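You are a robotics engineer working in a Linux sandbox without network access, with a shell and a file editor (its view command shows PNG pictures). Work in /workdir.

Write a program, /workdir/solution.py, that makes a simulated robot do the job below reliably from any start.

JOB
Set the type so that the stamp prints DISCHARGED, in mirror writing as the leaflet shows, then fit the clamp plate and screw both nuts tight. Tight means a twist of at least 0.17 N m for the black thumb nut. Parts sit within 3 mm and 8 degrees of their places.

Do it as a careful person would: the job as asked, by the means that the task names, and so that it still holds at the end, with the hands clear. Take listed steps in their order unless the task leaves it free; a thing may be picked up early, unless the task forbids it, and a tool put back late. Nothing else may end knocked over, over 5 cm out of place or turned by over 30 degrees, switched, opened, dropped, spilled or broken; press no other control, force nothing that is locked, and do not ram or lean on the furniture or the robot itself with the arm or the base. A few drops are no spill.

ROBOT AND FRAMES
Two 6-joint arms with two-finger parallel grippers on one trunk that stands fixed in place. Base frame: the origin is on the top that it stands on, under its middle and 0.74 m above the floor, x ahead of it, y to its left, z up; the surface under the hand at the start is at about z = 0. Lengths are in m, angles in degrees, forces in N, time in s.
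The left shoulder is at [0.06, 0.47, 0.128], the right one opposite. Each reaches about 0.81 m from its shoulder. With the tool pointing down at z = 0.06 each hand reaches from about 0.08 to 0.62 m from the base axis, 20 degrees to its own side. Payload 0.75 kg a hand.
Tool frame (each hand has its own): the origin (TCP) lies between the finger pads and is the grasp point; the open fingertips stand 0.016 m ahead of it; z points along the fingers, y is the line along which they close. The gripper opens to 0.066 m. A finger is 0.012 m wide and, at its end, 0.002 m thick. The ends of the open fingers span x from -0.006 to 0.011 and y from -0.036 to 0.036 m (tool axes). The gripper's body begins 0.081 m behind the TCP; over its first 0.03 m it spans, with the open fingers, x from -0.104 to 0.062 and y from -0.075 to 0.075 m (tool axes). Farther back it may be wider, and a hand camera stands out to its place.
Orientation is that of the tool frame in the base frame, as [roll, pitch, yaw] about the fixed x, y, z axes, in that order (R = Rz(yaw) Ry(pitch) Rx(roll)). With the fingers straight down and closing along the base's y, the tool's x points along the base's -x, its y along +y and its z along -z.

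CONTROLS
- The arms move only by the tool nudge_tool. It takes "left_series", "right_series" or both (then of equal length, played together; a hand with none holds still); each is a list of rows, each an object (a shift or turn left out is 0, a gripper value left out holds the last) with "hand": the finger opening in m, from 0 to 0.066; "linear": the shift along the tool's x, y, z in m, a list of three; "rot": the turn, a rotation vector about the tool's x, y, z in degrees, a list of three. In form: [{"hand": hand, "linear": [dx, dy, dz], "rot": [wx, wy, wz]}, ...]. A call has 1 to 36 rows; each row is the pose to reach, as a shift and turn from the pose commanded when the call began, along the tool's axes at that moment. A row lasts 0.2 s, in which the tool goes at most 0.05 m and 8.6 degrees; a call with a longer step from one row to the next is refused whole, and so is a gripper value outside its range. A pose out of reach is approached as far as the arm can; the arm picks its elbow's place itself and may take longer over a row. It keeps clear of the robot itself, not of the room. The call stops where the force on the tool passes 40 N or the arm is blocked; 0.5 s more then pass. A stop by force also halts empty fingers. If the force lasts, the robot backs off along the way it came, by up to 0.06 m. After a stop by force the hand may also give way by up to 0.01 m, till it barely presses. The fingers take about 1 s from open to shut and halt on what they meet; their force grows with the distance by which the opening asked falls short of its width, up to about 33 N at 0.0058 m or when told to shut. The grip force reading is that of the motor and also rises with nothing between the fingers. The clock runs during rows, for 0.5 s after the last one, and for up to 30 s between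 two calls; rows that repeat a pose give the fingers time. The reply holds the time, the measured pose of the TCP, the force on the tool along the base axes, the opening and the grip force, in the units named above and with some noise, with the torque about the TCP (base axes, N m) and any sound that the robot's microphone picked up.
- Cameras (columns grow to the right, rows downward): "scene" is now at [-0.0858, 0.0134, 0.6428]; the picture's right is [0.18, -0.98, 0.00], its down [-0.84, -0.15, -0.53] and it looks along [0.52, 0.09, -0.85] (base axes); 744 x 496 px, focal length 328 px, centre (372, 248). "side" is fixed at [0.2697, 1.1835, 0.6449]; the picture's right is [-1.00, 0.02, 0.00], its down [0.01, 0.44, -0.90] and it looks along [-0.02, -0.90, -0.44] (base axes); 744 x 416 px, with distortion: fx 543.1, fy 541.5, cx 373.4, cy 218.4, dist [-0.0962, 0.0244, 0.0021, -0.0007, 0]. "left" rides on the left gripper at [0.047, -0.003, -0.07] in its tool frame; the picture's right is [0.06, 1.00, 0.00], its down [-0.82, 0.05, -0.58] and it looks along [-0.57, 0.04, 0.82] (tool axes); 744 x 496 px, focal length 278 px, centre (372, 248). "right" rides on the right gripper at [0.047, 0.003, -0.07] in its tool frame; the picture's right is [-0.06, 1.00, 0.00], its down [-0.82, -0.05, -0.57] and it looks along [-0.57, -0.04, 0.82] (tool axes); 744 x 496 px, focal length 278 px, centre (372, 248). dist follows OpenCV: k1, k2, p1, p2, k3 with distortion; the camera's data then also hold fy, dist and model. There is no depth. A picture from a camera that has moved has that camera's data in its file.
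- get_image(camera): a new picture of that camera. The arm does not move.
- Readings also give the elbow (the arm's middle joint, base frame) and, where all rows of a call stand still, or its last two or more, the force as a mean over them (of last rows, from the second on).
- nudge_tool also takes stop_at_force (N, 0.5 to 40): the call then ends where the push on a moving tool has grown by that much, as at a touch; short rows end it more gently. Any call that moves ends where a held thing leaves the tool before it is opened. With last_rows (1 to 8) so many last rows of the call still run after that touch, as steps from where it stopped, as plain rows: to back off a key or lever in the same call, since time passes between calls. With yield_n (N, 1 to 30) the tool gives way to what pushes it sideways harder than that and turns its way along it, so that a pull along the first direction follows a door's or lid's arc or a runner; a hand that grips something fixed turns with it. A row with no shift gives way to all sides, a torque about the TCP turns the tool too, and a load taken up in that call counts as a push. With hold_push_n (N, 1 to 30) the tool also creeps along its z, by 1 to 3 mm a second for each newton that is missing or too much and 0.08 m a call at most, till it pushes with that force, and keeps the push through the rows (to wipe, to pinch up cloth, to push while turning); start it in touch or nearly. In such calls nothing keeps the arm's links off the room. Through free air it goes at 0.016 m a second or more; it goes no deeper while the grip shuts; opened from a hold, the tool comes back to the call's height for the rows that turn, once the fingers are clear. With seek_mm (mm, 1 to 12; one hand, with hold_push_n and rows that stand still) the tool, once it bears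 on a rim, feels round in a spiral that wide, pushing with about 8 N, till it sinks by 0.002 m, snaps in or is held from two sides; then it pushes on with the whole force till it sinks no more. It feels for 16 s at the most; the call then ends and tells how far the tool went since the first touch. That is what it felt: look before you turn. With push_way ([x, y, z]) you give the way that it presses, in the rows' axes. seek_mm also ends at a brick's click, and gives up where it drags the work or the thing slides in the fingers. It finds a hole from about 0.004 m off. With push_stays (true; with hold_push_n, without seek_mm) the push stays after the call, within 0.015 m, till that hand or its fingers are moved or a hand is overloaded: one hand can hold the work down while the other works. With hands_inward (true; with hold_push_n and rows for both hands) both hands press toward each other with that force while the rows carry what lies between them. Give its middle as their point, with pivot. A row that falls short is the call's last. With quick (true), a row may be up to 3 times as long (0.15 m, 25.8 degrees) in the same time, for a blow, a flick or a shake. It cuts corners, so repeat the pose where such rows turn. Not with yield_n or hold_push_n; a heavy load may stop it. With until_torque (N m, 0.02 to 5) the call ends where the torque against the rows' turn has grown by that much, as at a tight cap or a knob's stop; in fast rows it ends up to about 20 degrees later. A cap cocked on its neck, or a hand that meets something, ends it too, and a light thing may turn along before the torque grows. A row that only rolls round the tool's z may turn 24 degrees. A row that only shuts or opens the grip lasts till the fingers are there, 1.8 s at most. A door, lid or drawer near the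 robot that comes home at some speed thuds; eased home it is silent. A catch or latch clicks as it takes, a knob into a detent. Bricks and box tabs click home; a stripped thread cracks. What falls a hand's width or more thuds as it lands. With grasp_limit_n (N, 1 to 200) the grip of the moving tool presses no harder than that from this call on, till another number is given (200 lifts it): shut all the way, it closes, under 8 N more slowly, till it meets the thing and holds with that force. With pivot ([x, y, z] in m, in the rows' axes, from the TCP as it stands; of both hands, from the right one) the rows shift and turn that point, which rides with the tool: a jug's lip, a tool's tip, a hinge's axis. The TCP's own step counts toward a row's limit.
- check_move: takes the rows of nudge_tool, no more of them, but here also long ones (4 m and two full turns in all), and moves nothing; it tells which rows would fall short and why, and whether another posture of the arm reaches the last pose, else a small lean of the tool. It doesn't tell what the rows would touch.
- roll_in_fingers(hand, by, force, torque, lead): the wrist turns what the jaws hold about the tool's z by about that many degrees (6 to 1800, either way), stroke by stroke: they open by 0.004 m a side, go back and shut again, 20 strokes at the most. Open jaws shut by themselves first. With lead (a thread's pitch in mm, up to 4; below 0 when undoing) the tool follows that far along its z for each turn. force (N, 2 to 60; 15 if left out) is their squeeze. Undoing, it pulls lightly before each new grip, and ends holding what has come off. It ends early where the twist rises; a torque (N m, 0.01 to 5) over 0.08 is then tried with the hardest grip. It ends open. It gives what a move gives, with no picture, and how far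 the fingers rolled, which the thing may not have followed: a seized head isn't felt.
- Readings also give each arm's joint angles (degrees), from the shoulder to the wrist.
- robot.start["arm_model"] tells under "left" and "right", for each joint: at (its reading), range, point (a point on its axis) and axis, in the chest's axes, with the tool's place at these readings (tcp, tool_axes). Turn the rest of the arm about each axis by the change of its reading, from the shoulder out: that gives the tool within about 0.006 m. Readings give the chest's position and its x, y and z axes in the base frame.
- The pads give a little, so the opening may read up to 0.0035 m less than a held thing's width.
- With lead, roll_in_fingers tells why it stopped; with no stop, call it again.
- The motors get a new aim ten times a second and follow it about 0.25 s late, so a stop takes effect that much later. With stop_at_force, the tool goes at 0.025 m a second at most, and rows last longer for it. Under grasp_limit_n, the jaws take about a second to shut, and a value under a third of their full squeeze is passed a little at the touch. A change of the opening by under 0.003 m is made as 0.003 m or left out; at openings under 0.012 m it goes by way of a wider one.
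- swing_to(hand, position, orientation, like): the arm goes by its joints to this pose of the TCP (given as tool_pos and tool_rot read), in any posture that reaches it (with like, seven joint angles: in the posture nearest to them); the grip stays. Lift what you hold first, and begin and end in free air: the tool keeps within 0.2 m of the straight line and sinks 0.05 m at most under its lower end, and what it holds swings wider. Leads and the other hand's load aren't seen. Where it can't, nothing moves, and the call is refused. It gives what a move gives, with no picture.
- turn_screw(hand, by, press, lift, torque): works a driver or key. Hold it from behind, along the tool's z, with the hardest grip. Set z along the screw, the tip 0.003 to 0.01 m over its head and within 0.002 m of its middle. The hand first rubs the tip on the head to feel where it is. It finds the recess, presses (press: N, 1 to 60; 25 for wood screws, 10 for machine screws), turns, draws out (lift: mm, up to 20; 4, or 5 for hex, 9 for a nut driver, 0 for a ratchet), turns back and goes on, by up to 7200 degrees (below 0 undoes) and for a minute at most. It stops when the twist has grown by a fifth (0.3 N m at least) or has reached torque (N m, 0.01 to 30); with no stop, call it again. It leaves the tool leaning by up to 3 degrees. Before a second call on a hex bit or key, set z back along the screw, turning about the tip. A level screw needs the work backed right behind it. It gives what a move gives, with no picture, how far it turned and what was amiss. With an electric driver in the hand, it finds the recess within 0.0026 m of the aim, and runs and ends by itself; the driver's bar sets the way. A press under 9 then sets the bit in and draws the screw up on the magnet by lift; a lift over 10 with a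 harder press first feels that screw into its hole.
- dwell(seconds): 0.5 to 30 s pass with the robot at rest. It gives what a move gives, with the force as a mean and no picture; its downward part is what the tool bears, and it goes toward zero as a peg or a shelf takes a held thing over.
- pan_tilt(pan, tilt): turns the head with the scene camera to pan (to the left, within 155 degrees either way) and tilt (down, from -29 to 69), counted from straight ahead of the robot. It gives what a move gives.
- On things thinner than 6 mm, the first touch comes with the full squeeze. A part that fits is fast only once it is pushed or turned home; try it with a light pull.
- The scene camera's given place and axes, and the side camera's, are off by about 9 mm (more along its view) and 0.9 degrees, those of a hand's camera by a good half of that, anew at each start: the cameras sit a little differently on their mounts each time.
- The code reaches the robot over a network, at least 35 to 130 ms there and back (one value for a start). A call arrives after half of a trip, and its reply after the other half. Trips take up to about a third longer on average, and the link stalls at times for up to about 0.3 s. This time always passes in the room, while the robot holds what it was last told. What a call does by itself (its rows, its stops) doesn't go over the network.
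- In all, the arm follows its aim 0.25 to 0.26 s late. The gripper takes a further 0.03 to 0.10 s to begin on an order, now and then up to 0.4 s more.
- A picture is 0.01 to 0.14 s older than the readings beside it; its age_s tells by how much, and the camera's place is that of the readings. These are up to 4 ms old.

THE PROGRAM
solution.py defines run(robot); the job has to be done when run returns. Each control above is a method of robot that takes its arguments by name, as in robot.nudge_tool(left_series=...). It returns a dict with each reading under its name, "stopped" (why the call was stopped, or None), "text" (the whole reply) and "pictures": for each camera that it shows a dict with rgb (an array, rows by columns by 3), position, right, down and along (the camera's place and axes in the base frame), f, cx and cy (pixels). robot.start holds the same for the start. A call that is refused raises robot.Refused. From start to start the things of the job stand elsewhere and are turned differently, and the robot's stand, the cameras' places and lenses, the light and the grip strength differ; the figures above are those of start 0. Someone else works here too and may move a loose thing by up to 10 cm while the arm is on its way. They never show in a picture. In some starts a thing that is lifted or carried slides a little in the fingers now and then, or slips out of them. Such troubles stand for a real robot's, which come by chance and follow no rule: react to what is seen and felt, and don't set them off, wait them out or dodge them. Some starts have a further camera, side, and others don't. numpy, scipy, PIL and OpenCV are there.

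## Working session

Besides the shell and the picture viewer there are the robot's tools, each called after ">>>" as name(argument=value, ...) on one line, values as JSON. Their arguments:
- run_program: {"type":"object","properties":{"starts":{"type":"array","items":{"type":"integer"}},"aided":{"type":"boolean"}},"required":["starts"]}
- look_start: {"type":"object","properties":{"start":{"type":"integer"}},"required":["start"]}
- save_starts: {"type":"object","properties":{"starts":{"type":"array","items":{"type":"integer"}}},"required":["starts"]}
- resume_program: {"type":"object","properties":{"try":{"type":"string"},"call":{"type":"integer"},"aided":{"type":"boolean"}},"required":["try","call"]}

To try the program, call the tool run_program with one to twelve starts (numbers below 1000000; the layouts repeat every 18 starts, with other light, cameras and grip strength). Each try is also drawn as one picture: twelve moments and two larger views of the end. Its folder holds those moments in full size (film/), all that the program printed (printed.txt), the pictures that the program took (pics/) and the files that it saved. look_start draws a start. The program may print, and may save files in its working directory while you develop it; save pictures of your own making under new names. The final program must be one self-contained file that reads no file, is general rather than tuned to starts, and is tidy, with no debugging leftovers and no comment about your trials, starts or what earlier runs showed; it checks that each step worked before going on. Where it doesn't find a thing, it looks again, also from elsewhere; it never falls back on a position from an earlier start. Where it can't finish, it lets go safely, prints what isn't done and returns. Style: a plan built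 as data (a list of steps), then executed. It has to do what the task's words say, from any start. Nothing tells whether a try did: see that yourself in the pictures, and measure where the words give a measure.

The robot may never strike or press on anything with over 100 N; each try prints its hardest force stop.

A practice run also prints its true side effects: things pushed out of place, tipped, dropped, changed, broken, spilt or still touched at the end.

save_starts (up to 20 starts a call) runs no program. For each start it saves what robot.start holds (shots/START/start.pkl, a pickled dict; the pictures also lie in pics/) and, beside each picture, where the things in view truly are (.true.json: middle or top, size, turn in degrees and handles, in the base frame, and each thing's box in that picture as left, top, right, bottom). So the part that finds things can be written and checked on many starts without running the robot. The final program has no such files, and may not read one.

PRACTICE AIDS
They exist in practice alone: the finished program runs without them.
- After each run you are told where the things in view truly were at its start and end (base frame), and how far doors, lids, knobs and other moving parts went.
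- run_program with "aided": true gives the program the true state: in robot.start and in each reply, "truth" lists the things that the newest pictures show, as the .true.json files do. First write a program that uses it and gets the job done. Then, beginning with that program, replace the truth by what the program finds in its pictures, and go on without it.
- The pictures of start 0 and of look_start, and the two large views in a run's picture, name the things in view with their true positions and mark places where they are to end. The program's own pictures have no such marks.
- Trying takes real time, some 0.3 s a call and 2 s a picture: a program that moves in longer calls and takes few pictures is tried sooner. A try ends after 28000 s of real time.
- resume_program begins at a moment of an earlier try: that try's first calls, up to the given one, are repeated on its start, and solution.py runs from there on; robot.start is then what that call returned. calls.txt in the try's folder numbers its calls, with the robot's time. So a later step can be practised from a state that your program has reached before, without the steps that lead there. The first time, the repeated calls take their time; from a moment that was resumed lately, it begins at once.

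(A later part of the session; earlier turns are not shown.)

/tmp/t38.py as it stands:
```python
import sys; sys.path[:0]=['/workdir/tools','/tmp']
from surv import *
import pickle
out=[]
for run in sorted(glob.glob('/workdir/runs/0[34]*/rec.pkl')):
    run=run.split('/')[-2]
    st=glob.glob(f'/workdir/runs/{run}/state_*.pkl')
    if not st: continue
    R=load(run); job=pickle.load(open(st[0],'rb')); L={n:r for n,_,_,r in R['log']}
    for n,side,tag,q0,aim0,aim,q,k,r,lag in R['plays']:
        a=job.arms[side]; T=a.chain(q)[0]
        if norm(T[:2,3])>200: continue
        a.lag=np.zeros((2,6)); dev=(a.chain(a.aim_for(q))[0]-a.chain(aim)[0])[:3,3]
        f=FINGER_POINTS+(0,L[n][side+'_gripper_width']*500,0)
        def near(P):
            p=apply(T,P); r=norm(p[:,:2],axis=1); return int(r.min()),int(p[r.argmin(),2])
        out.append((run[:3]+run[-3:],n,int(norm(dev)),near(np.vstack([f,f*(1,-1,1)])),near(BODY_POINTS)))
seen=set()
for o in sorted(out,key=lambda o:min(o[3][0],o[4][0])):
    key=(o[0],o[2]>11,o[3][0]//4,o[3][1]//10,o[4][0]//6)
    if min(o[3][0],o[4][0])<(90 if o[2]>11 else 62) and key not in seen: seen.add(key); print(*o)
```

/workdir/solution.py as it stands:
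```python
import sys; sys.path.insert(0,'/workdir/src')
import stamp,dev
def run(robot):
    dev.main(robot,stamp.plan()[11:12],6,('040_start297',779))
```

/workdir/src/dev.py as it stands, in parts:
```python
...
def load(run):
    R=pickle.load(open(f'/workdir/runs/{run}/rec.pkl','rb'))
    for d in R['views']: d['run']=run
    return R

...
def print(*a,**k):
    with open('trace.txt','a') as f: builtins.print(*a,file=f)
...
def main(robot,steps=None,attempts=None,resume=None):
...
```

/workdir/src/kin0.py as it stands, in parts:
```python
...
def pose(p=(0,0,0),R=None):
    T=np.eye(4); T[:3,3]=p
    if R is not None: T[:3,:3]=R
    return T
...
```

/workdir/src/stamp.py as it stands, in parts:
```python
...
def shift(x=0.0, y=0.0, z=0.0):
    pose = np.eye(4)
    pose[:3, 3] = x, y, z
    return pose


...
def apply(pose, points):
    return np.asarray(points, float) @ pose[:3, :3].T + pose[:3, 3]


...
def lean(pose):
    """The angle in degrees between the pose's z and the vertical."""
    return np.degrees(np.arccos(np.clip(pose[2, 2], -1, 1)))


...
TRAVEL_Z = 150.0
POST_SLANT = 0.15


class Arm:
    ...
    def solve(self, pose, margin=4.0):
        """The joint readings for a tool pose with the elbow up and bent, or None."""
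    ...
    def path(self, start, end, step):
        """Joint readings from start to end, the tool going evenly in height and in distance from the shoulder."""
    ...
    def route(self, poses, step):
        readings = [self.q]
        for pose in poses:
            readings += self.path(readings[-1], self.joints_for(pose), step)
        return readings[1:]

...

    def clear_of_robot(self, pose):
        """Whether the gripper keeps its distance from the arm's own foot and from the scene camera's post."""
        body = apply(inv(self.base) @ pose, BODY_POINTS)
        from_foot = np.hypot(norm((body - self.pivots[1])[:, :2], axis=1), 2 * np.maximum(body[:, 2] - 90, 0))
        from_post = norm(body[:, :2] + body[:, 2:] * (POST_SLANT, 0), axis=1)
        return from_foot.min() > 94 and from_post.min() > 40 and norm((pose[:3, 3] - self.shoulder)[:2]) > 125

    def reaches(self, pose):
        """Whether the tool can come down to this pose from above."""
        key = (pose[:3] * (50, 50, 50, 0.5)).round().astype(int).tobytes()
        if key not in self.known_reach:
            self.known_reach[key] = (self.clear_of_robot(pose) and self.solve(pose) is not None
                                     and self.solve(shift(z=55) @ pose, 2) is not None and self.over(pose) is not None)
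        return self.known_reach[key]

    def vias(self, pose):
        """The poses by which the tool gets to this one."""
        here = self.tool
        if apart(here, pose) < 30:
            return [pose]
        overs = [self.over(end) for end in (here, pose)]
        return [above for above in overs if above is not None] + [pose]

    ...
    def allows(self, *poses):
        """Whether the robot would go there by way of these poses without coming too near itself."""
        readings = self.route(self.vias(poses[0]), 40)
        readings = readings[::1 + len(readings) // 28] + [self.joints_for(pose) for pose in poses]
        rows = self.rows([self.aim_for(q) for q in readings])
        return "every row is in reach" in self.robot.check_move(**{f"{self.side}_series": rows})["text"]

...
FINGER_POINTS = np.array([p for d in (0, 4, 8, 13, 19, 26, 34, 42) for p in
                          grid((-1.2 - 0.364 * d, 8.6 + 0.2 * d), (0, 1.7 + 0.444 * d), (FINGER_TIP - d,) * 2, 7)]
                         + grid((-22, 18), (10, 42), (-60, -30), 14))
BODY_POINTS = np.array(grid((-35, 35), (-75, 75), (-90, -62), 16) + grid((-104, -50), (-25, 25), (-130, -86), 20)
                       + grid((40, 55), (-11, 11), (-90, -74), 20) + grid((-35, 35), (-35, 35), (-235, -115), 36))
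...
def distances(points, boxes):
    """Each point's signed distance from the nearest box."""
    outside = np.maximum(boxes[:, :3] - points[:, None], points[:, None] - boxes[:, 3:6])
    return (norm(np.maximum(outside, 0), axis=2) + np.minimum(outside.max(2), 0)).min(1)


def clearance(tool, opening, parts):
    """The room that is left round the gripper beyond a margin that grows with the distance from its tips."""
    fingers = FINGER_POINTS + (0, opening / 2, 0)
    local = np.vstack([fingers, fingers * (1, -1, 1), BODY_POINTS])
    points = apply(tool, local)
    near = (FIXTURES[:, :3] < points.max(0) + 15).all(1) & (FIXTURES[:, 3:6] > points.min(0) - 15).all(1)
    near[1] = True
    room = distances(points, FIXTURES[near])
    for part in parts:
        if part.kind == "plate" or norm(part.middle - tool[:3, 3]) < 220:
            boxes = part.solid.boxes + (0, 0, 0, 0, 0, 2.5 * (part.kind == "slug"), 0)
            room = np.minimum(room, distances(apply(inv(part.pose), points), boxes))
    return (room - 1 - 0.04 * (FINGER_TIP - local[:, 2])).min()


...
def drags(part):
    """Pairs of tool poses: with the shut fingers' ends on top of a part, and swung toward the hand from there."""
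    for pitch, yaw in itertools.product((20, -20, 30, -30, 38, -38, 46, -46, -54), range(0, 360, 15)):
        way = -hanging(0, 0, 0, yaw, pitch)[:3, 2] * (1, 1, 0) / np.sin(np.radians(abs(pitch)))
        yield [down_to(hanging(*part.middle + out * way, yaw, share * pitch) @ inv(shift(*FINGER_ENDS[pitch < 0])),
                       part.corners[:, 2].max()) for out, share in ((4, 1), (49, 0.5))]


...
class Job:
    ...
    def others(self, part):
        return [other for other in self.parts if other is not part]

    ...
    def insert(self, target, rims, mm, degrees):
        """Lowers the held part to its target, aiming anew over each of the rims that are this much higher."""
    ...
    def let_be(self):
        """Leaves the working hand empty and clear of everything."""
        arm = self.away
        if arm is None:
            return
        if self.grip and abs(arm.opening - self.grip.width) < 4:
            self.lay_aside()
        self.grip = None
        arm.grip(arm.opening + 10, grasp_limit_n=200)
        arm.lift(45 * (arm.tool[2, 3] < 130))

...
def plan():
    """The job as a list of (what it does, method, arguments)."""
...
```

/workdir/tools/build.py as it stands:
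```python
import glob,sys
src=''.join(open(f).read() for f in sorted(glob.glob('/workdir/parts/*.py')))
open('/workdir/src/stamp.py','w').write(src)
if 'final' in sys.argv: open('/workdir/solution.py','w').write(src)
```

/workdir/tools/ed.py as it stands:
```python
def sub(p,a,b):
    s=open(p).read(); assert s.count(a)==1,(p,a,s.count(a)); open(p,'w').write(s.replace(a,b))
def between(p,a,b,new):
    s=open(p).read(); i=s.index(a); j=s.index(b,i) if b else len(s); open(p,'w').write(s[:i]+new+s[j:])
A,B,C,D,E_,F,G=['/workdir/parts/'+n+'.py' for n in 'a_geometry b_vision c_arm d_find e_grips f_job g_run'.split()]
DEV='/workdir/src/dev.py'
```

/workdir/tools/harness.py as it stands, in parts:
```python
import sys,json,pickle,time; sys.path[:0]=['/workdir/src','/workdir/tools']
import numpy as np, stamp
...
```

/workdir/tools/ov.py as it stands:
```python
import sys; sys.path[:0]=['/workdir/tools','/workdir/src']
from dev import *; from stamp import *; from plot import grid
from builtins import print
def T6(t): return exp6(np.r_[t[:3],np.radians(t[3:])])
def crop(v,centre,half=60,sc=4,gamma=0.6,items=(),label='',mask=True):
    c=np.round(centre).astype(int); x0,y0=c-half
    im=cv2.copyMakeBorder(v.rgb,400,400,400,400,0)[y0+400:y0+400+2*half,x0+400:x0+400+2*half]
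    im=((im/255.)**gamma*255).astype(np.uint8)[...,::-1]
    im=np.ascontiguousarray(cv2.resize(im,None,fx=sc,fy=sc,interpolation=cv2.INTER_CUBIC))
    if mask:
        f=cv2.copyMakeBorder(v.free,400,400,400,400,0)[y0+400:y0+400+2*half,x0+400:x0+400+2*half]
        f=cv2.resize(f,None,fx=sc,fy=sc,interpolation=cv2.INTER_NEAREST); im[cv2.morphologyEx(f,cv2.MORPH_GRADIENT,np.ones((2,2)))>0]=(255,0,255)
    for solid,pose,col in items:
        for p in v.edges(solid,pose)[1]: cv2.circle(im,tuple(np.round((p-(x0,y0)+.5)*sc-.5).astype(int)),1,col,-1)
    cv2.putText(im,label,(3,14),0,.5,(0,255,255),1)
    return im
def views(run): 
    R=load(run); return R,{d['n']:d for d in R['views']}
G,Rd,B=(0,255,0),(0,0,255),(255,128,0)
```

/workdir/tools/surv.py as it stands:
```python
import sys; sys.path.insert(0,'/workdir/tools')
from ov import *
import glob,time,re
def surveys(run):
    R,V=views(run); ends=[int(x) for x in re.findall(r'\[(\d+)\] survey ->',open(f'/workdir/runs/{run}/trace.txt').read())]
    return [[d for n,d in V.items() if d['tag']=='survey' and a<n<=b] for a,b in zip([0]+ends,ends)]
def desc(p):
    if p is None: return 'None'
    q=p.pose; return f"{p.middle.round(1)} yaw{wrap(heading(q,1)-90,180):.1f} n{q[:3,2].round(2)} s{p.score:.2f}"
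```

```bash
cd /workdir && OMP_NUM_THREADS=1 python /tmp/t38.py | paste - - -
```

```text
042297 824 8 (38, 117) (24, 149)	041302 364 6 (64, 62) (29, 239)	041302 363 7 (63, 62) (30, 240)
041302 365 10 (64, 95) (30, 272)	041302 358 2 (61, 117) (31, 134)	041302 361 7 (65, 84) (31, 262)
042297 834 11 (36, 192) (37, 224)	042297 828 26 (37, 136) (38, 167)	042297 941 7 (37, 116) (38, 148)
040294 651 7 (79, 84) (39, 85)	040294 654 7 (80, 62) (39, 62)	040294 659 8 (77, 98) (39, 99)
042297 784 8 (54, 62) (39, 163)	042297 787 27 (54, 48) (39, 148)	031139 975 6 (74, 125) (40, 142)
031139 982 8 (77, 107) (40, 123)	037223 344 8 (65, 115) (40, 150)	037223 408 8 (73, 116) (40, 167)
037223 413 1 (73, 81) (40, 132)	037223 416 9 (73, 94) (40, 145)	037223 458 6 (62, 137) (40, 172)
040294 656 10 (80, 53) (40, 53)	040294 658 1 (78, 52) (40, 53)	031139 978 7 (74, 92) (41, 109)
031139 980 7 (74, 71) (41, 87)	031139 981 7 (78, 71) (41, 87)	037223 414 8 (74, 60) (41, 110)
037223 415 8 (74, 59) (41, 110)	037223 419 9 (63, 99) (41, 133)	037223 461 6 (64, 103) (41, 137)
037223 463 6 (65, 81) (41, 115)	037223 464 6 (69, 80) (41, 115)	040305 735 5 (79, 90) (41, 93)
042297 791 25 (57, 41) (41, 142)	031133 176 6 (80, 111) (42, 173)	033213 914 7 (82, 131) (42, 160)
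037223 427 8 (59, 110) (42, 144)	039272 192 9 (80, 159) (42, 329)	039272 201 7 (82, 102) (42, 272)
040291 536 8 (79, 71) (42, 85)	040291 538 1 (74, 71) (42, 85)	040294 204 7 (146, 99) (42, 120)
040294 365 2 (147, 120) (42, 141)	040305 400 8 (65, 106) (42, 135)	040305 738 6 (79, 68) (42, 71)
040305 740 9 (79, 59) (42, 62)	040305 742 0 (75, 59) (42, 62)	042297 792 12 (57, 102) (42, 203)
031133 179 7 (83, 89) (43, 152)	031133 181 8 (83, 79) (43, 141)	037223 350 10 (68, 82) (43, 116)
037223 353 9 (63, 127) (43, 161)	037223 422 6 (65, 74) (43, 108)	037223 424 9 (66, 65) (43, 99)
037223 426 0 (60, 66) (43, 99)	037223 452 6 (52, 146) (43, 179)	039272 204 11 (82, 138) (43, 308)
040291 530 2 (80, 101) (43, 115)	040291 533 5 (79, 80) (43, 94)	040291 539 12 (74, 114) (43, 128)
040305 398 7 (64, 71) (43, 100)	040305 743 6 (75, 105) (43, 108)	031133 193 7 (65, 83) (44, 117)
031133 194 6 (69, 82) (44, 117)	031133 195 8 (69, 118) (44, 153)	033213 917 8 (84, 98) (44, 127)
033213 919 7 (84, 76) (44, 105)	033213 920 7 (83, 76) (44, 105)	033213 921 10 (83, 111) (44, 140)
037223 347 6 (69, 91) (44, 126)	037223 352 1 (63, 82) (44, 116)	040305 396 7 (65, 92) (44, 122)
041302 373 9 (73, 59) (44, 54)	041302 376 0 (68, 59) (44, 54)	031133 184 8 (80, 125) (45, 187)
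031133 188 5 (64, 137) (45, 172)	031133 191 6 (65, 105) (45, 139)	033200 298 6 (90, 107) (45, 175)
033200 301 6 (87, 85) (45, 153)	033200 303 7 (87, 74) (45, 143)	039272 195 9 (82, 125) (45, 295)
040305 393 6 (66, 125) (45, 155)	041302 368 6 (73, 92) (45, 88)	041302 371 7 (74, 68) (45, 64)
041302 377 7 (70, 105) (45, 100)	030109 183 2 (87, 46) (46, 44)	033200 307 7 (87, 120) (46, 188)
040289 174 5 (90, 48) (46, 46)	040289 176 2 (86, 47) (46, 45)	040289 177 7 (87, 93) (46, 91)
040294 760 6 (76, 98) (46, 98)	040305 797 7 (57, 60) (46, 159)	040305 802 24 (57, 43) (46, 142)
040305 805 11 (58, 100) (46, 198)	030109 176 2 (91, 77) (47, 75)	030109 179 2 (91, 54) (47, 52)
030109 181 5 (90, 47) (47, 45)	030109 184 7 (88, 91) (47, 89)	031131 526 7 (77, 127) (47, 125)
031133 327 3 (67, 140) (47, 176)	031135 526 6 (94, 111) (47, 270)	040289 169 2 (91, 77) (47, 75)
040289 172 4 (91, 55) (47, 52)	040291 439 11 (75, 118) (47, 130)	040294 751 6 (82, 85) (47, 85)
040294 756 9 (82, 52) (47, 52)	040294 759 0 (77, 52) (47, 52)	040297 295 8 (77, 110) (47, 143)
040302 216 10 (74, 56) (47, 51)	040302 219 6 (69, 104) (47, 98)	040302 231 1 (69, 91) (47, 87)
040302 232 8 (70, 68) (47, 64)	040302 233 7 (76, 68) (47, 76)	040302 234 7 (76, 103) (47, 112)
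042297 896 22 (63, 33) (47, 133)	042297 897 23 (64, 32) (47, 131)	031131 521 7 (72, 112) (48, 110)
031133 330 4 (66, 99) (48, 136)	031133 332 10 (67, 109) (48, 145)	031133 334 1 (67, 88) (48, 124)
031133 335 1 (71, 87) (48, 124)	031133 336 5 (71, 124) (48, 161)	031135 402 6 (71, 97) (48, 130)
031135 405 6 (70, 73) (48, 106)	031135 406 5 (75, 73) (48, 106)	031135 523 6 (94, 111) (48, 271)
037223 671 3 (67, 140) (48, 176)	037223 674 3 (66, 100) (48, 137)	037223 678 4 (67, 111) (48, 147)
037223 680 2 (67, 86) (48, 123)	037223 681 2 (71, 86) (48, 123)	040289 518 5 (110, 117) (48, 253)
040291 430 1 (79, 103) (48, 116)	040291 433 5 (78, 81) (48, 94)	040291 435 8 (78, 72) (48, 85)
040294 754 5 (83, 61) (48, 61)	040297 288 6 (72, 130) (48, 163)	040297 291 7 (72, 98) (48, 131)
040297 293 7 (72, 76) (48, 108)	040297 294 7 (77, 75) (48, 108)	040297 479 7 (70, 132) (48, 165)
040297 482 7 (71, 98) (48, 131)	040297 486 7 (75, 110) (48, 143)	040302 211 5 (75, 86) (48, 81)
040302 214 7 (75, 64) (48, 59)	040302 218 0 (69, 56) (48, 51)	040302 228 2 (71, 88) (48, 84)
040302 229 3 (71, 92) (48, 88)	040305 712 6 (123, 119) (48, 187)	042297 898 23 (64, 31) (48, 130)
031131 524 8 (73, 89) (49, 87)	031131 525 7 (78, 89) (49, 87)	031135 319 5 (68, 132) (49, 167)
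031135 332 14 (72, 109) (49, 144)	031135 399 5 (71, 129) (49, 162)	031135 404 1 (72, 96) (49, 129)
031135 407 9 (77, 108) (49, 141)	031135 528 8 (94, 91) (49, 250)	033200 313 7 (73, 133) (49, 166)
037223 243 6 (69, 104) (49, 138)	037223 247 8 (74, 116) (49, 150)	037223 682 13 (72, 120) (49, 157)
039275 167 1 (73, 113) (49, 111)	039275 169 8 (73, 91) (49, 89)	039275 170 7 (78, 90) (49, 89)
039275 171 8 (78, 127) (49, 125)	040289 521 5 (110, 83) (49, 219)	040289 523 5 (109, 60) (49, 197)
040302 223 6 (72, 125) (49, 133)	040302 226 7 (72, 90) (49, 86)	040302 237 6 (76, 83) (49, 72)
040302 243 10 (76, 51) (49, 39)	031131 518 10 (74, 148) (50, 146)	031135 531 0 (98, 91) (50, 250)
031135 532 8 (97, 126) (50, 285)	037223 240 6 (69, 137) (50, 171)	037223 246 6 (76, 80) (50, 115)
039275 182 7 (72, 121) (50, 157)	040289 333 1 (75, 56) (50, 51)	040289 334 7 (75, 103) (50, 98)
040302 240 7 (77, 61) (50, 49)	040305 715 6 (124, 97) (50, 150)	040305 717 9 (124, 88) (50, 156)
040305 720 0 (123, 87) (50, 112)	040305 721 8 (123, 132) (50, 157)	041302 344 7 (72, 115) (50, 143)
041302 347 7 (72, 94) (50, 122)	041302 349 10 (72, 84) (50, 112)	041302 352 12 (67, 126) (50, 155)
031131 537 7 (73, 120) (51, 156)	031135 520 7 (96, 145) (51, 304)	037223 451 5 (71, 90) (51, 107)
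039275 162 7 (75, 145) (51, 143)	039275 181 1 (73, 76) (51, 112)	040289 331 10 (81, 56) (51, 51)
040289 525 6 (111, 95) (51, 231)	040297 701 13 (85, 145) (51, 312)	041302 351 1 (67, 84) (51, 112)
031131 533 9 (79, 74) (52, 111)	031131 536 0 (74, 74) (52, 111)	031135 329 2 (71, 83) (52, 118)
033200 316 8 (76, 99) (52, 132)	033200 324 13 (80, 112) (52, 145)	039275 176 7 (79, 85) (52, 121)
039275 178 9 (79, 75) (52, 111)	040289 326 5 (83, 87) (52, 82)	040289 329 7 (82, 65) (52, 60)
040291 444 6 (85, 120) (52, 140)	040291 447 7 (86, 88) (52, 108)	031131 528 7 (80, 106) (53, 142)
031135 392 7 (64, 138) (53, 170)	031135 555 6 (77, 73) (53, 107)	033200 318 2 (77, 104) (53, 136)
033200 320 7 (77, 77) (53, 109)	033200 321 2 (77, 82) (53, 114)	033200 323 1 (80, 78) (53, 111)
037223 431 8 (70, 117) (53, 155)	037223 447 8 (79, 51) (53, 61)	037223 450 1 (73, 51) (53, 62)
037227 273 6 (73, 134) (53, 167)	039275 173 7 (80, 106) (53, 142)	040291 449 6 (87, 65) (53, 84)
040291 450 6 (90, 65) (53, 84)	040291 451 8 (90, 101) (53, 120)	040294 641 2 (79, 117) (53, 135)
040297 472 6 (64, 137) (53, 169)	040297 784 1 (53, 65) (56, 166)	040297 787 24 (53, 48) (56, 149)
040305 416 6 (81, 112) (53, 130)	040305 438 6 (81, 94) (53, 107)	042297 1044 3 (53, 61) (56, 163)
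031135 388 8 (78, 44) (54, 79)	031135 390 1 (72, 44) (54, 78)	031135 547 6 (74, 127) (54, 161)
031139 1025 7 (73, 105) (54, 134)	031139 1027 7 (74, 82) (54, 111)	031139 1029 9 (74, 118) (54, 147)
037223 442 4 (80, 81) (54, 91)	037223 445 5 (79, 60) (54, 89)	037227 276 5 (75, 100) (54, 133)
037227 280 7 (79, 113) (54, 147)	040289 459 9 (89, 53) (54, 52)	040289 462 0 (84, 52) (54, 52)
040289 463 6 (84, 98) (54, 98)	040294 648 6 (85, 63) (54, 80)	040297 280 1 (73, 38) (54, 89)
040297 282 6 (65, 137) (54, 169)	040297 468 10 (78, 41) (54, 92)	040297 470 1 (75, 46) (54, 91)
040297 648 2 (83, 77) (54, 95)	040297 650 4 (87, 55) (54, 72)	040297 651 7 (87, 88) (54, 105)
040297 827 20 (54, 82) (57, 183)	040297 835 18 (54, 111) (56, 212)	040297 837 4 (54, 163) (56, 265)
040297 873 2 (54, 59) (56, 160)	042297 1047 29 (54, 48) (57, 150)	031135 386 6 (79, 52) (55, 86)
031135 391 6 (73, 90) (55, 124)	033208 220 8 (75, 95) (55, 127)	037223 233 7 (64, 147) (55, 179)
037227 278 6 (75, 78) (55, 112)	037227 279 6 (81, 78) (55, 111)	039280 195 8 (76, 131) (55, 163)
039280 203 6 (76, 73) (55, 105)	040289 454 5 (89, 84) (55, 84)	040289 457 6 (90, 62) (55, 61)
040291 459 8 (96, 59) (55, 61)	040291 463 6 (92, 106) (55, 109)	040294 644 6 (79, 84) (55, 102)
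040294 646 3 (80, 86) (55, 103)	040294 647 6 (80, 63) (55, 80)	040294 649 12 (84, 96) (55, 113)
040297 278 8 (79, 38) (55, 77)	040297 281 5 (72, 84) (55, 135)	040297 463 4 (79, 69) (55, 108)
040297 471 6 (75, 91) (55, 125)	040297 643 1 (83, 111) (55, 129)	040297 646 5 (84, 78) (55, 96)
040297 649 4 (83, 54) (55, 72)	040297 707 7 (97, 91) (55, 138)	040297 708 1 (95, 91) (55, 139)
040297 710 8 (97, 127) (55, 293)	040297 791 21 (57, 43) (55, 145)	040297 1043 7 (55, 24) (57, 125)
040297 1048 12 (55, 23) (57, 124)	040305 423 1 (83, 79) (55, 97)	040305 427 6 (88, 93) (55, 110)
040305 435 10 (88, 49) (55, 62)	031135 383 4 (79, 69) (56, 108)	033208 217 8 (76, 130) (56, 162)
039280 198 7 (76, 97) (56, 129)	039280 205 8 (79, 108) (56, 140)	040291 296 1 (93, 58) (56, 61)
040297 704 7 (96, 116) (56, 163)	040297 836 5 (56, 111) (56, 213)	040297 1003 6 (56, 82) (58, 184)
040305 421 2 (84, 79) (56, 96)	040305 422 0 (84, 80) (56, 97)	040305 426 6 (89, 57) (56, 74)
040305 430 4 (88, 79) (56, 92)	040305 437 1 (83, 48) (56, 61)	031139 1022 6 (77, 138) (57, 167)
033208 222 1 (77, 124) (57, 154)	033208 224 6 (80, 73) (57, 105)	037223 299 7 (80, 115) (57, 150)
037223 434 8 (74, 84) (57, 122)	037223 437 8 (74, 62) (57, 100)	037223 438 8 (80, 62) (57, 99)
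037223 439 7 (79, 98) (57, 136)	037225 432 10 (57, 183) (58, 215)	040291 291 7 (98, 67) (57, 70)
040291 454 6 (98, 90) (57, 93)	040297 263 7 (74, 117) (57, 154)	040297 1004 3 (57, 128) (61, 229)
040305 425 6 (84, 56) (57, 74)	042297 1049 24 (57, 44) (58, 145)	031139 1031 4 (86, 205) (58, 234)
031139 1034 1 (92, 205) (58, 234)	033208 223 6 (78, 73) (58, 105)	033208 225 8 (81, 109) (58, 141)
037219 454 5 (91, 93) (58, 113)	037219 459 2 (91, 72) (58, 91)	037219 460 2 (94, 71) (58, 91)
037219 461 9 (94, 105) (58, 124)	040291 288 6 (99, 89) (58, 92)	040297 268 8 (75, 63) (58, 99)
040297 269 8 (80, 62) (58, 99)	040297 453 7 (91, 120) (58, 140)	040297 792 15 (59, 108) (58, 209)
040297 967 18 (58, 108) (60, 209)	031139 896 9 (93, 141) (59, 171)	031139 1033 3 (97, 205) (59, 234)
037219 451 1 (92, 126) (59, 146)	037223 302 6 (82, 92) (59, 127)	037223 314 6 (79, 104) (59, 138)
037223 316 7 (78, 82) (59, 116)	040297 270 7 (81, 99) (59, 136)	040297 1049 9 (60, 7) (59, 109)
040297 1050 1 (59, 7) (60, 108)	042297 1052 16 (59, 107) (59, 208)	031139 899 8 (94, 107) (60, 136)
031139 902 2 (94, 84) (60, 113)	031139 904 9 (94, 122) (60, 151)	033200 178 8 (78, 122) (60, 152)
033200 181 7 (78, 100) (60, 129)	037223 306 2 (80, 82) (60, 116)	037223 311 8 (79, 138) (60, 172)
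040297 456 7 (93, 86) (60, 106)	040297 881 16 (60, 107) (60, 209)	040297 1051 44 (60, 9) (60, 110)
031133 454 3 (61, 196) (65, 228)	031135 184 2 (61, 183) (62, 215)	033200 183 9 (79, 135) (61, 165)
033200 292 5 (112, 98) (61, 266)	033200 294 3 (112, 101) (61, 269)	033208 205 7 (87, 106) (61, 138)
037223 307 8 (81, 128) (61, 162)	037227 388 4 (61, 189) (63, 221)	040297 458 6 (94, 64) (61, 84)
040297 459 6 (96, 64) (61, 83)	040297 628 13 (61, 176) (61, 208)	040305 296 7 (97, 107) (61, 129)
040297 808 20 (63, 199) (65, 231)	040297 940 26 (65, 203) (66, 235)	042297 808 19 (65, 196) (66, 228)
042297 895 25 (98, 104) (70, 154)	042297 899 17 (103, 120) (72, 169)	042297 901 15 (105, 181) (73, 228)
040289 437 12 (103, 70) (75, 102)	041302 397 12 (106, 137) (76, 166)	039280 120 14 (110, 138) (79, 168)
040297 607 93 (112, 179) (79, 212)	040305 358 13 (89, 60) (87, 157)	040305 359 13 (87, 12) (87, 157)
042297 806 19 (89, 196) (87, 228)	040297 806 21 (89, 199) (88, 231)	040297 938 25 (89, 202) (88, 234)
```

```bash
cd /workdir; cat > /tmp/e5.py <<'E'
import sys; sys.path.insert(0,'/workdir/tools')
from ed import *
between(C,"    def clear_of_robot(","    def reaches(",'''    def clear_of_robot(self, pose):
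        """Whether the gripper keeps its distance from the arm's own foot and from the scene camera's post."""
        body = apply(inv(self.base) @ pose, BODY_POINTS)
        fingers = apply(inv(self.base) @ pose, np.vstack([finger_points(0), finger_points(40)]))
        from_foot = np.hypot(norm((body - self.pivots[1])[:, :2], axis=1), 2 * np.maximum(body[:, 2] - 90, 0))
        from_post = norm(body[:, :2] + body[:, 2:] * (POST_SLANT, 0), axis=1)
        from_socket = norm(fingers[abs(fingers[:, 2] - POST_SOCKET_Z) < 12, :2], axis=1)
        return (from_foot.min() > 94 and from_post.min() > 40 and (from_socket > 69).all()
                and norm((pose[:3, 3] - self.shoulder)[:2]) > 125)

''')
sub(C,"POST_SLANT = 0.15\n","POST_SLANT, POST_SOCKET_Z = 0.15, 38.0\n")
sub(C,"        readings = self.route(self.vias(poses[0]), 40)\n","        if not all(map(self.clear_of_robot, poses)):\n            return False\n        readings = self.route(self.vias(poses[0]), 40)\n")
sub(E_,'''    fingers = FINGER_POINTS + (0, opening / 2, 0)
    local = np.vstack([fingers, fingers * (1, -1, 1), BODY_POINTS])
''','''    local = np.vstack([finger_points(opening), BODY_POINTS])
''')
sub(E_,"def clearance(",'''def finger_points(opening):
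    return np.vstack([(FINGER_POINTS + (0, opening / 2, 0)) * (1, s, 1) for s in (1, -1)])


def clearance(''')
sub(F,"""            return
        if self.grip and abs""","""            return
        arm.lag[:] = 0
        if self.grip and abs""")
E
python /tmp/e5.py && python tools/build.py
```

```text
(no output)
```

>>> resume_program(try="040_start297", call=779)

```text
start 297: the program ran to its end; ended at 1884 s after 194 calls; force stops 0; side effects: none; picture: runs/043_start297/film.png
truly, at the start (base frame, m): letter d slug middle [0.274, -0.197, 0.025], turned -101.0 degrees; letter i slug middle [0.107, 0.289, 0.025], turned 129.0 degrees; letter s slug middle [0.188, -0.242, 0.025], turned -45.0 degrees; letter c slug middle [0.308, 0.354, 0.025], turned 2.0 degrees; letter h slug middle [0.255, 0.111, 0.025], turned -170.0 degrees; letter a slug middle [0.166, -0.199, 0.025], turned 60.0 degrees; letter r slug middle [0.284, 0.306, 0.025], turned 19.0 degrees; letter g slug middle [0.141, -0.06, 0.025], turned -172.0 degrees; letter e slug middle [0.19, 0.273, 0.025], turned 47.0 degrees; letter d slug middle [0.274, -0.237, 0.025], turned 0.0 degrees; brass clamp plate middle [0.295, 0.025, 0.021], turned -90.0 degrees; black thumb nut middle [0.232, 0.242, 0.016], turned 161.0 degrees; black thumb nut middle [0.312, -0.119, 0.016], turned -24.0 degrees; stamp leaflet middle [0.445, 0.025, 0.133], turned -90.0 degrees; letter n slug middle [0.23, -0.155, 0.025], turned -90.0 degrees; stamp holder middle [0.185, 0.025, 0.053], turned -90.0 degrees
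truly, at the end (base frame, m): letter d slug middle [0.274, -0.197, 0.025], turned -101.0 degrees; letter i slug middle [0.185, -0.022, 0.087], turned 90.0 degrees; letter s slug middle [0.185, -0.008, 0.087], turned -90.0 degrees; letter c slug middle [0.185, 0.005, 0.087], turned -90.0 degrees; letter h slug middle [0.185, 0.019, 0.087], turned 90.0 degrees; letter a slug middle [0.185, 0.032, 0.087], turned -90.0 degrees; letter r slug middle [0.185, 0.045, 0.087], turned -90.0 degrees; letter g slug middle [0.014, 0.056, 0.006], turned -21.0 degrees; letter e slug middle [0.19, 0.273, 0.025], turned 47.0 degrees; letter d slug middle [0.185, -0.035, 0.087], turned -90.0 degrees; brass clamp plate middle [0.295, 0.025, 0.021], turned -90.0 degrees; black thumb nut middle [0.232, 0.242, 0.016], turned 161.0 degrees; black thumb nut middle [0.312, -0.119, 0.016], turned -24.0 degrees; letter t slug middle [0.13, 0.205, 0.025], turned -90.0 degrees; letter n slug middle [0.23, -0.155, 0.025], turned -90.0 degrees
set letter 8, G: there is no way to take a slug
set letter 8, G: there is no way to take a slug
set letter 8, G: there is no way to take a slug
set letter 8, G: there is no way to take a slug
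set letter 8, G: there is no way to take a slug
set letter 8, G: there is no way to take a slug
Not done: set letter 8, G
```

```bash
cd /workdir && grep -v "still_held\|<nut\|<plate\|<slug [A-Z] .*s[0-9.]*>$\|survey\|==\|allows\|see_rest" runs/043_start297/trace.txt | cut -c1-150 | head -30
```

```text
[779] fetch <slug None [-172.2   31.5    5.8] hd69 ln90 s0.54> []
 [779] drag <slug None [-172.2   31.5    5.8] hd69 ln90 s0.54>
 [779] drag -> False cpu4
!! set letter 8, G: there is no way to take a slug
[779] recover 
    <slug None [-172.1   31.4    6. ] hd68 ln90 s0.52>
[818] fetch <slug None [-172.1   31.4    6. ] hd68 ln90 s0.52> []
 [818] drag <slug None [-172.1   31.4    6. ] hd68 ln90 s0.52>
 [818] drag -> False cpu3
!! set letter 8, G: there is no way to take a slug
[818] recover 
    <slug None [-172.4   31.3    5.5] hd70 ln90 s0.57>
[856] fetch <slug None [-172.4   31.3    5.5] hd70 ln90 s0.57> []
 [856] drag <slug None [-172.4   31.3    5.5] hd70 ln90 s0.57>
 [856] drag -> False cpu4
!! set letter 8, G: there is no way to take a slug
[856] recover 
    <slug None [-172.2   31.5    5.8] hd69 ln90 s0.54>
[894] fetch <slug None [-172.2   31.5    5.8] hd69 ln90 s0.54> []
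 [894] drag <slug None [-172.2   31.5    5.8] hd69 ln90 s0.54>
 [894] drag -> False cpu4
!! set letter 8, G: there is no way to take a slug
[894] recover 
    <slug None [-172.2   31.4    6. ] hd68 ln90 s0.52>
[932] fetch <slug None [-172.2   31.4    6. ] hd68 ln90 s0.52> []
 [932] drag <slug None [-172.2   31.4    6. ] hd68 ln90 s0.52>
 [932] drag -> False cpu3
!! set letter 8, G: there is no way to take a slug
[932] recover 
    <slug None [-172.3   31.2    5.4] hd70 ln90 s0.58>
```

```bash
cd /workdir && cat > /tmp/t39.py <<'E'
import sys; sys.path[:0]=['/workdir/tools','/tmp']
from surv import *
import pickle
for run,n in (('040_start297',779),('040_start305',793),('040_start294',899)):
    job=pickle.load(open(f'/workdir/runs/{run}/state_{n}.pkl','rb'))
    part=[p for p in job.parts if p.kind=='slug' and not p.letter][0]; out=[]
    for (start,end),a in itertools.product(drags(part),job.arms.values()):
        if a.solve(start) is None or a.solve(end) is None or clearance(start,0,job.others(part))<-1: continue
        f=apply(inv(a.base)@shift(z=6)@start,finger_points(0)); r=norm(f[abs(f[:,2]-38)<12,:2],axis=1).min()
        drawn = part.corners + (end - start)[:3, 3] * (1, 1, 0) + 4 * UP
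        out.append((int(r),f"{a.side[0]} p{180-lean(start):.0f}{'+' if start[2,0]>0 else '-'}d{np.degrees(np.arctan2(-start[1,2],-start[0,2])):.0f} {int(a.reaches(start))}{int(a.reaches(end))}{int(distances(drawn, FIXTURES).min() > 0)}"))
    print(run,sorted(out)[::-1][:8])
E
OMP_NUM_THREADS=1 python /tmp/t39.py
```

```text
040_start297 [(57, 'l p54-d45 011'), (56, 'l p54-d30 011'), (56, 'l p54-d120 011'), (56, 'l p46-d60 011'), (56, 'l p46-d105 001'), (56, 'l p46+d105 011'), (55, 'l p54-d135 011'), (55, 'l p46-d45 011')]
040_start305 [(69, 'r p54-d15 111'), (69, 'r p54-d-30 011'), (69, 'r p54-d-15 011'), (69, 'r p54-d-0 011'), (68, 'r p46-d30 011'), (68, 'r p46-d15 011'), (68, 'r p46-d-30 011'), (68, 'r p46-d-15 011')]
040_start294 [(222, 'r p20-d165 111'), (221, 'r p30-d165 111'), (221, 'r p20-d-180 111'), (221, 'r p20-d-165 111'), (220, 'r p38-d165 111'), (220, 'r p38-d-150 111'), (220, 'r p30-d150 111'), (220, 'r p30-d-180 111')]
```

```bash
cd /workdir; cat > solution.py <<'E'
import sys; sys.path.insert(0,'/workdir/src')
import stamp,dev
def run(robot):
    if robot.start['t']<1440: dev.main(robot,stamp.plan()[8:15],6,('040_start305',793))
    else: dev.main(robot,stamp.plan()[11:12],6,('040_start294',899))
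E
grep "== \[899" runs/040_start294/trace.txt
```

```text
== [899] set letter 8, G t=1506
```

>>> resume_program(try="040_start294", call=899)

```text
start 294: the program ran to its end; ended at 2203 s after 316 calls; force stops 0; side effects: none; picture: runs/044_start294/film.png
truly, at the start (base frame, m): letter d slug middle [0.183, -0.284, 0.025], turned -7.0 degrees; letter i slug middle [0.251, 0.29, 0.025], turned 89.0 degrees; letter s slug middle [0.235, -0.261, 0.025], turned 116.0 degrees; letter c slug middle [0.358, 0.218, 0.025], turned -4.0 degrees; letter h slug middle [0.288, -0.024, 0.025], turned 149.0 degrees; letter a slug middle [0.37, -0.304, 0.025], turned -121.0 degrees; letter r slug middle [0.409, 0.277, 0.006], turned 146.0 degrees; letter g slug middle [0.181, -0.071, 0.025], turned 75.0 degrees; letter e slug middle [0.325, 0.294, 0.025], turned 62.0 degrees; letter d slug middle [0.387, -0.27, 0.025], turned -73.0 degrees; brass clamp plate middle [0.345, -0.025, 0.021], turned -90.0 degrees; black thumb nut middle [0.173, 0.12, 0.016], turned -91.0 degrees; black thumb nut middle [0.286, -0.166, 0.016], turned 27.0 degrees; letter n slug middle [0.28, -0.205, 0.025], turned -90.0 degrees; stamp holder middle [0.235, -0.025, 0.053], turned -90.0 degrees; stamp leaflet middle [0.495, -0.025, 0.133], turned -90.0 degrees
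truly, at the end (base frame, m): letter d slug middle [0.235, -0.085, 0.087], turned -90.0 degrees; letter i slug middle [0.234, -0.072, 0.087], turned -90.0 degrees; letter s slug middle [0.235, -0.058, 0.087], turned 90.0 degrees; letter c slug middle [0.235, -0.045, 0.087], turned -90.0 degrees; letter h slug middle [0.235, -0.031, 0.087], turned -90.0 degrees; letter a slug middle [0.235, -0.018, 0.087], turned -90.0 degrees; letter r slug middle [0.235, -0.004, 0.087], turned -90.0 degrees; letter g slug middle [0.235, 0.009, 0.087], turned -90.0 degrees; letter e slug middle [0.325, 0.294, 0.025], turned 62.0 degrees; letter d slug middle [0.387, -0.27, 0.025], turned -73.0 degrees; brass clamp plate middle [0.345, -0.025, 0.021], turned -90.0 degrees; black thumb nut middle [0.173, 0.12, 0.016], turned -91.0 degrees; black thumb nut middle [0.286, -0.166, 0.016], turned 27.0 degrees; stamp holder middle [0.235, -0.024, 0.053], turned -90.0 degrees; stamp board middle [0.255, -0.025, 0.032], turned -90.0 degrees; letter t slug middle [0.18, 0.155, 0.025], turned -90.0 degrees
set letter 8, G: a slug had to be drawn out of a corner
set letter 8, G: no slug with G is to be seen
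set letter 8, G: no slug with G is to be seen
set letter 8, G: a slug is not where it was
set letter 8, G: no slug with G is to be seen
```

>>> resume_program(try="040_start305", call=793)

```text
start 305: the program ran to its end; ended at 2754 s after 772 calls; force stops 0; side effects: none; picture: runs/045_start305/film.png
truly, at the start (base frame, m): letter d slug middle [0.228, -0.27, 0.025], turned -76.0 degrees; letter i slug middle [0.139, 0.255, 0.025], turned -34.0 degrees; letter s slug middle [0.362, -0.301, 0.025], turned -92.0 degrees; letter c slug middle [0.231, 0.255, 0.025], turned 155.0 degrees; letter h slug middle [0.293, 0.012, 0.025], turned -148.0 degrees; letter a slug middle [0.389, -0.272, 0.025], turned 122.0 degrees; letter r slug middle [0.333, 0.297, 0.025], turned 40.0 degrees; letter g slug middle [0.291, -0.134, 0.025], turned 11.0 degrees; letter e slug middle [0.235, 0.327, 0.006], turned 81.0 degrees; letter d slug middle [0.213, -0.311, 0.025], turned 134.0 degrees; brass clamp plate middle [0.345, -0.025, 0.021], turned -90.0 degrees; black thumb nut middle [0.253, 0.123, 0.016], turned 113.0 degrees; black thumb nut middle [0.34, -0.244, 0.016], turned -112.0 degrees; letter n slug middle [0.28, -0.205, 0.025], turned -90.0 degrees; stamp holder middle [0.235, -0.025, 0.053], turned -90.0 degrees; letter t slug middle [0.18, 0.155, 0.025], turned -90.0 degrees
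truly, at the end (base frame, m): letter d slug middle [0.228, -0.269, 0.025], turned -76.0 degrees; letter i slug middle [0.151, -0.053, 0.025], turned -150.0 degrees; letter s slug middle [0.233, -0.058, 0.091], turned -90.0 degrees; letter c slug middle [0.233, -0.044, 0.091], turned -90.0 degrees; letter h slug middle [0.151, 0.022, 0.025], turned -90.0 degrees; letter a slug middle [0.389, -0.271, 0.025], turned 122.0 degrees; letter r slug middle [0.333, 0.298, 0.025], turned 40.0 degrees; letter g slug middle [0.291, -0.133, 0.025], turned 11.0 degrees; letter e slug middle [0.332, 0.23, 0.025], turned 90.0 degrees; letter d slug middle [0.174, -0.085, 0.025], turned -88.0 degrees; brass clamp plate middle [0.345, -0.024, 0.021], turned -90.0 degrees; black thumb nut middle [0.253, 0.124, 0.016], turned 113.0 degrees; black thumb nut middle [0.34, -0.243, 0.016], turned -112.0 degrees; letter n slug middle [0.28, -0.204, 0.025], turned -90.0 degrees; letter t slug middle [0.18, 0.156, 0.025], turned -90.0 degrees
set letter 5, H: a slug had to be drawn out of a corner
set letter 5, H: a slug had to be drawn out of a corner
set letter 5, H: a slug does not go into its place
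set letter 5, H: a slug does not go into its place
set letter 5, H: a slug does not go into its place
set letter 5, H: a slug does not go into its place
Not done: set letter 5, H; set letter 6, A; set letter 7, R; set letter 8, G; set letter 9, E; set letter 10, D; check the type
```

```bash
cd /workdir; grep -v "still_held\|<nut\|<plate\|<slug [A-FH-Z] .*s[0-9.]*>$\|==\|allows\|see_rest\|settle\|lower" runs/044_start294/trace.txt | cut -c1-150 | head -50; python - <<'E'
import cv2,glob,numpy as np
f=sorted(glob.glob('/workdir/runs/045_start305/film/*'))[-1]
g=sorted(glob.glob('/workdir/runs/040_start305/film/*'))
print(g)
ims=[cv2.resize(cv2.imread(x)[190:300,220:420],None,fx=3.7,fy=3.7,interpolation=cv2.INTER_CUBIC) for x in (g[5],g[6],g[7],f)]
cv2.imwrite('/tmp/m.png',np.vstack([np.hstack(ims[:2]),np.hstack(ims[2:])]))
E
```

```text
[899] fetch <slug None [-32.3 -57.4  20.3] hd119 ln99 s0.62> []
 [899] drag <slug None [-32.3 -57.4  20.3] hd119 ln99 s0.62>
  [906] touch -> -3.2
  [908] wipe -> [-2.6 -7.  21.9  1.7  0.7  0.2] [-78.1 -37.9  26.5]
 [909] drag -> True
!! set letter 8, G: a slug had to be drawn out of a corner
[909] recover 
 [948] survey -> 
!! set letter 8, G: no slug with G is to be seen
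[948] recover 
 [986] survey -> 
!! set letter 8, G: no slug with G is to be seen
[986] recover 
 [1024] survey -> 
    <slug None [-36.6 -55.9  20.1] hd62 ln99 s0.75>
[1024] fetch <slug None [-36.6 -55.9  20.1] hd62 ln99 s0.75> []
 [1027] take <grip right ax2 op48.0 <slug None [-36.6 -55.9  20.1] hd62 ln99 s0.75> held [  8.5 -13.9   8.6 -40.1 -87.  -67.9]>
 [1036] take -> [  6.  -16.1   8.4 -59.  -82.9 -82.4] s0.09
 [1036] put_down P[-73.  -53.1  22.1]h30l99
  [1045] study_held -> [  5.2 -16.1   9.8 -67.8 -70.8 -70.4] s0.21 w29.4 
  [1054] study_held -> [  5.1 -16.1  10.1 -68.  -70.6 -70.3] s0.21 w29.4 
  [1060] touch -> -1.6
!! set letter 8, G: a slug is not where it was
[1064] recover 
 [1103] survey -> 
!! set letter 8, G: no slug with G is to be seen
[1103] recover 
 [1141] survey -> 
    <slug None [-88.7 -56.7  20.1] hd9 ln99 s0.59>
[1141] fetch <slug None [-88.7 -56.7  20.1] hd9 ln99 s0.59> []
 [1144] take <grip right ax1 op21.0 <slug None [-88.7 -56.7  20.1] hd9 ln99 s0.59> held [  20.1    0.    17.1    0.1 -114.5   -0.1]>
 [1154] take -> [  20.4    0.    16.8    0.  -114.4    0. ] s0.65
 [1154] put_down P[-85. -60.  10.]h0l0
  [1162] touch -> 0.5
[1169] fetch -> None
[1169] fetch <slug G [-84.7 -58.1  23.7] hd180 ln0 s0.61> [P[ 0.  33.7 72. ]h0l0]
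 [1171] take <grip right ax1 op21.0 <slug G [-84.7 -58.1  23.7] hd180 ln0 s0.61> held [   0.3   -0.1   33.2    0.  -180.    -0.4]>
 [1180] take -> [   0.8    0.    32.6   -0.  -180.     0.1] s0.57
 [1180] put_down P[-85. -60.  10.]h30l0
  [1186] touch -> -0.4
 [1192] take <grip right ax0 op26.0 <slug G [-84.3 -61.7  23.7] hd28 ln0 s0.69> held [   4.5    0.1   32.9 -122.1 -122.1   10.9]>
 [1201] take -> [   3.9    0.    31.5 -122.  -121.9   10.9] s0.46
[1201] fetch -> P[ 0.  33.7 72. ]h0l0
[1206] see_holder -> [-0.2  0.1 -0.1  0.   0.  -0. ] <view n1206 s0.66>
[1215] seated True s0.57 [ 0.3 -1.   0.2 -0.6  0.  -0.4]
cpu 200 rss 716
['/workdir/runs/040_start305/film/00_0s.png', '/workdir/runs/040_start305/film/01_30s.png', '/workdir/runs/040_start305/film/02_84s.png', '/workdir/runs/040_start305/film/03_151s.png', '/workdir/runs/040_start305/film/04_218s.png', '/workdir/runs/040_start305/film/05_310s.png', '/workdir/runs/040_start305/film/06_514s.png', '/workdir/runs/040_start305/film/07_706s.png', '/workdir/runs/040_start305/film/08_960s.png', '/workdir/runs/040_start305/film/09_1126s.png', '/workdir/runs/040_start305/film/10_1329s.png', '/workdir/runs/040_start305/film/11_1484s.png']
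```

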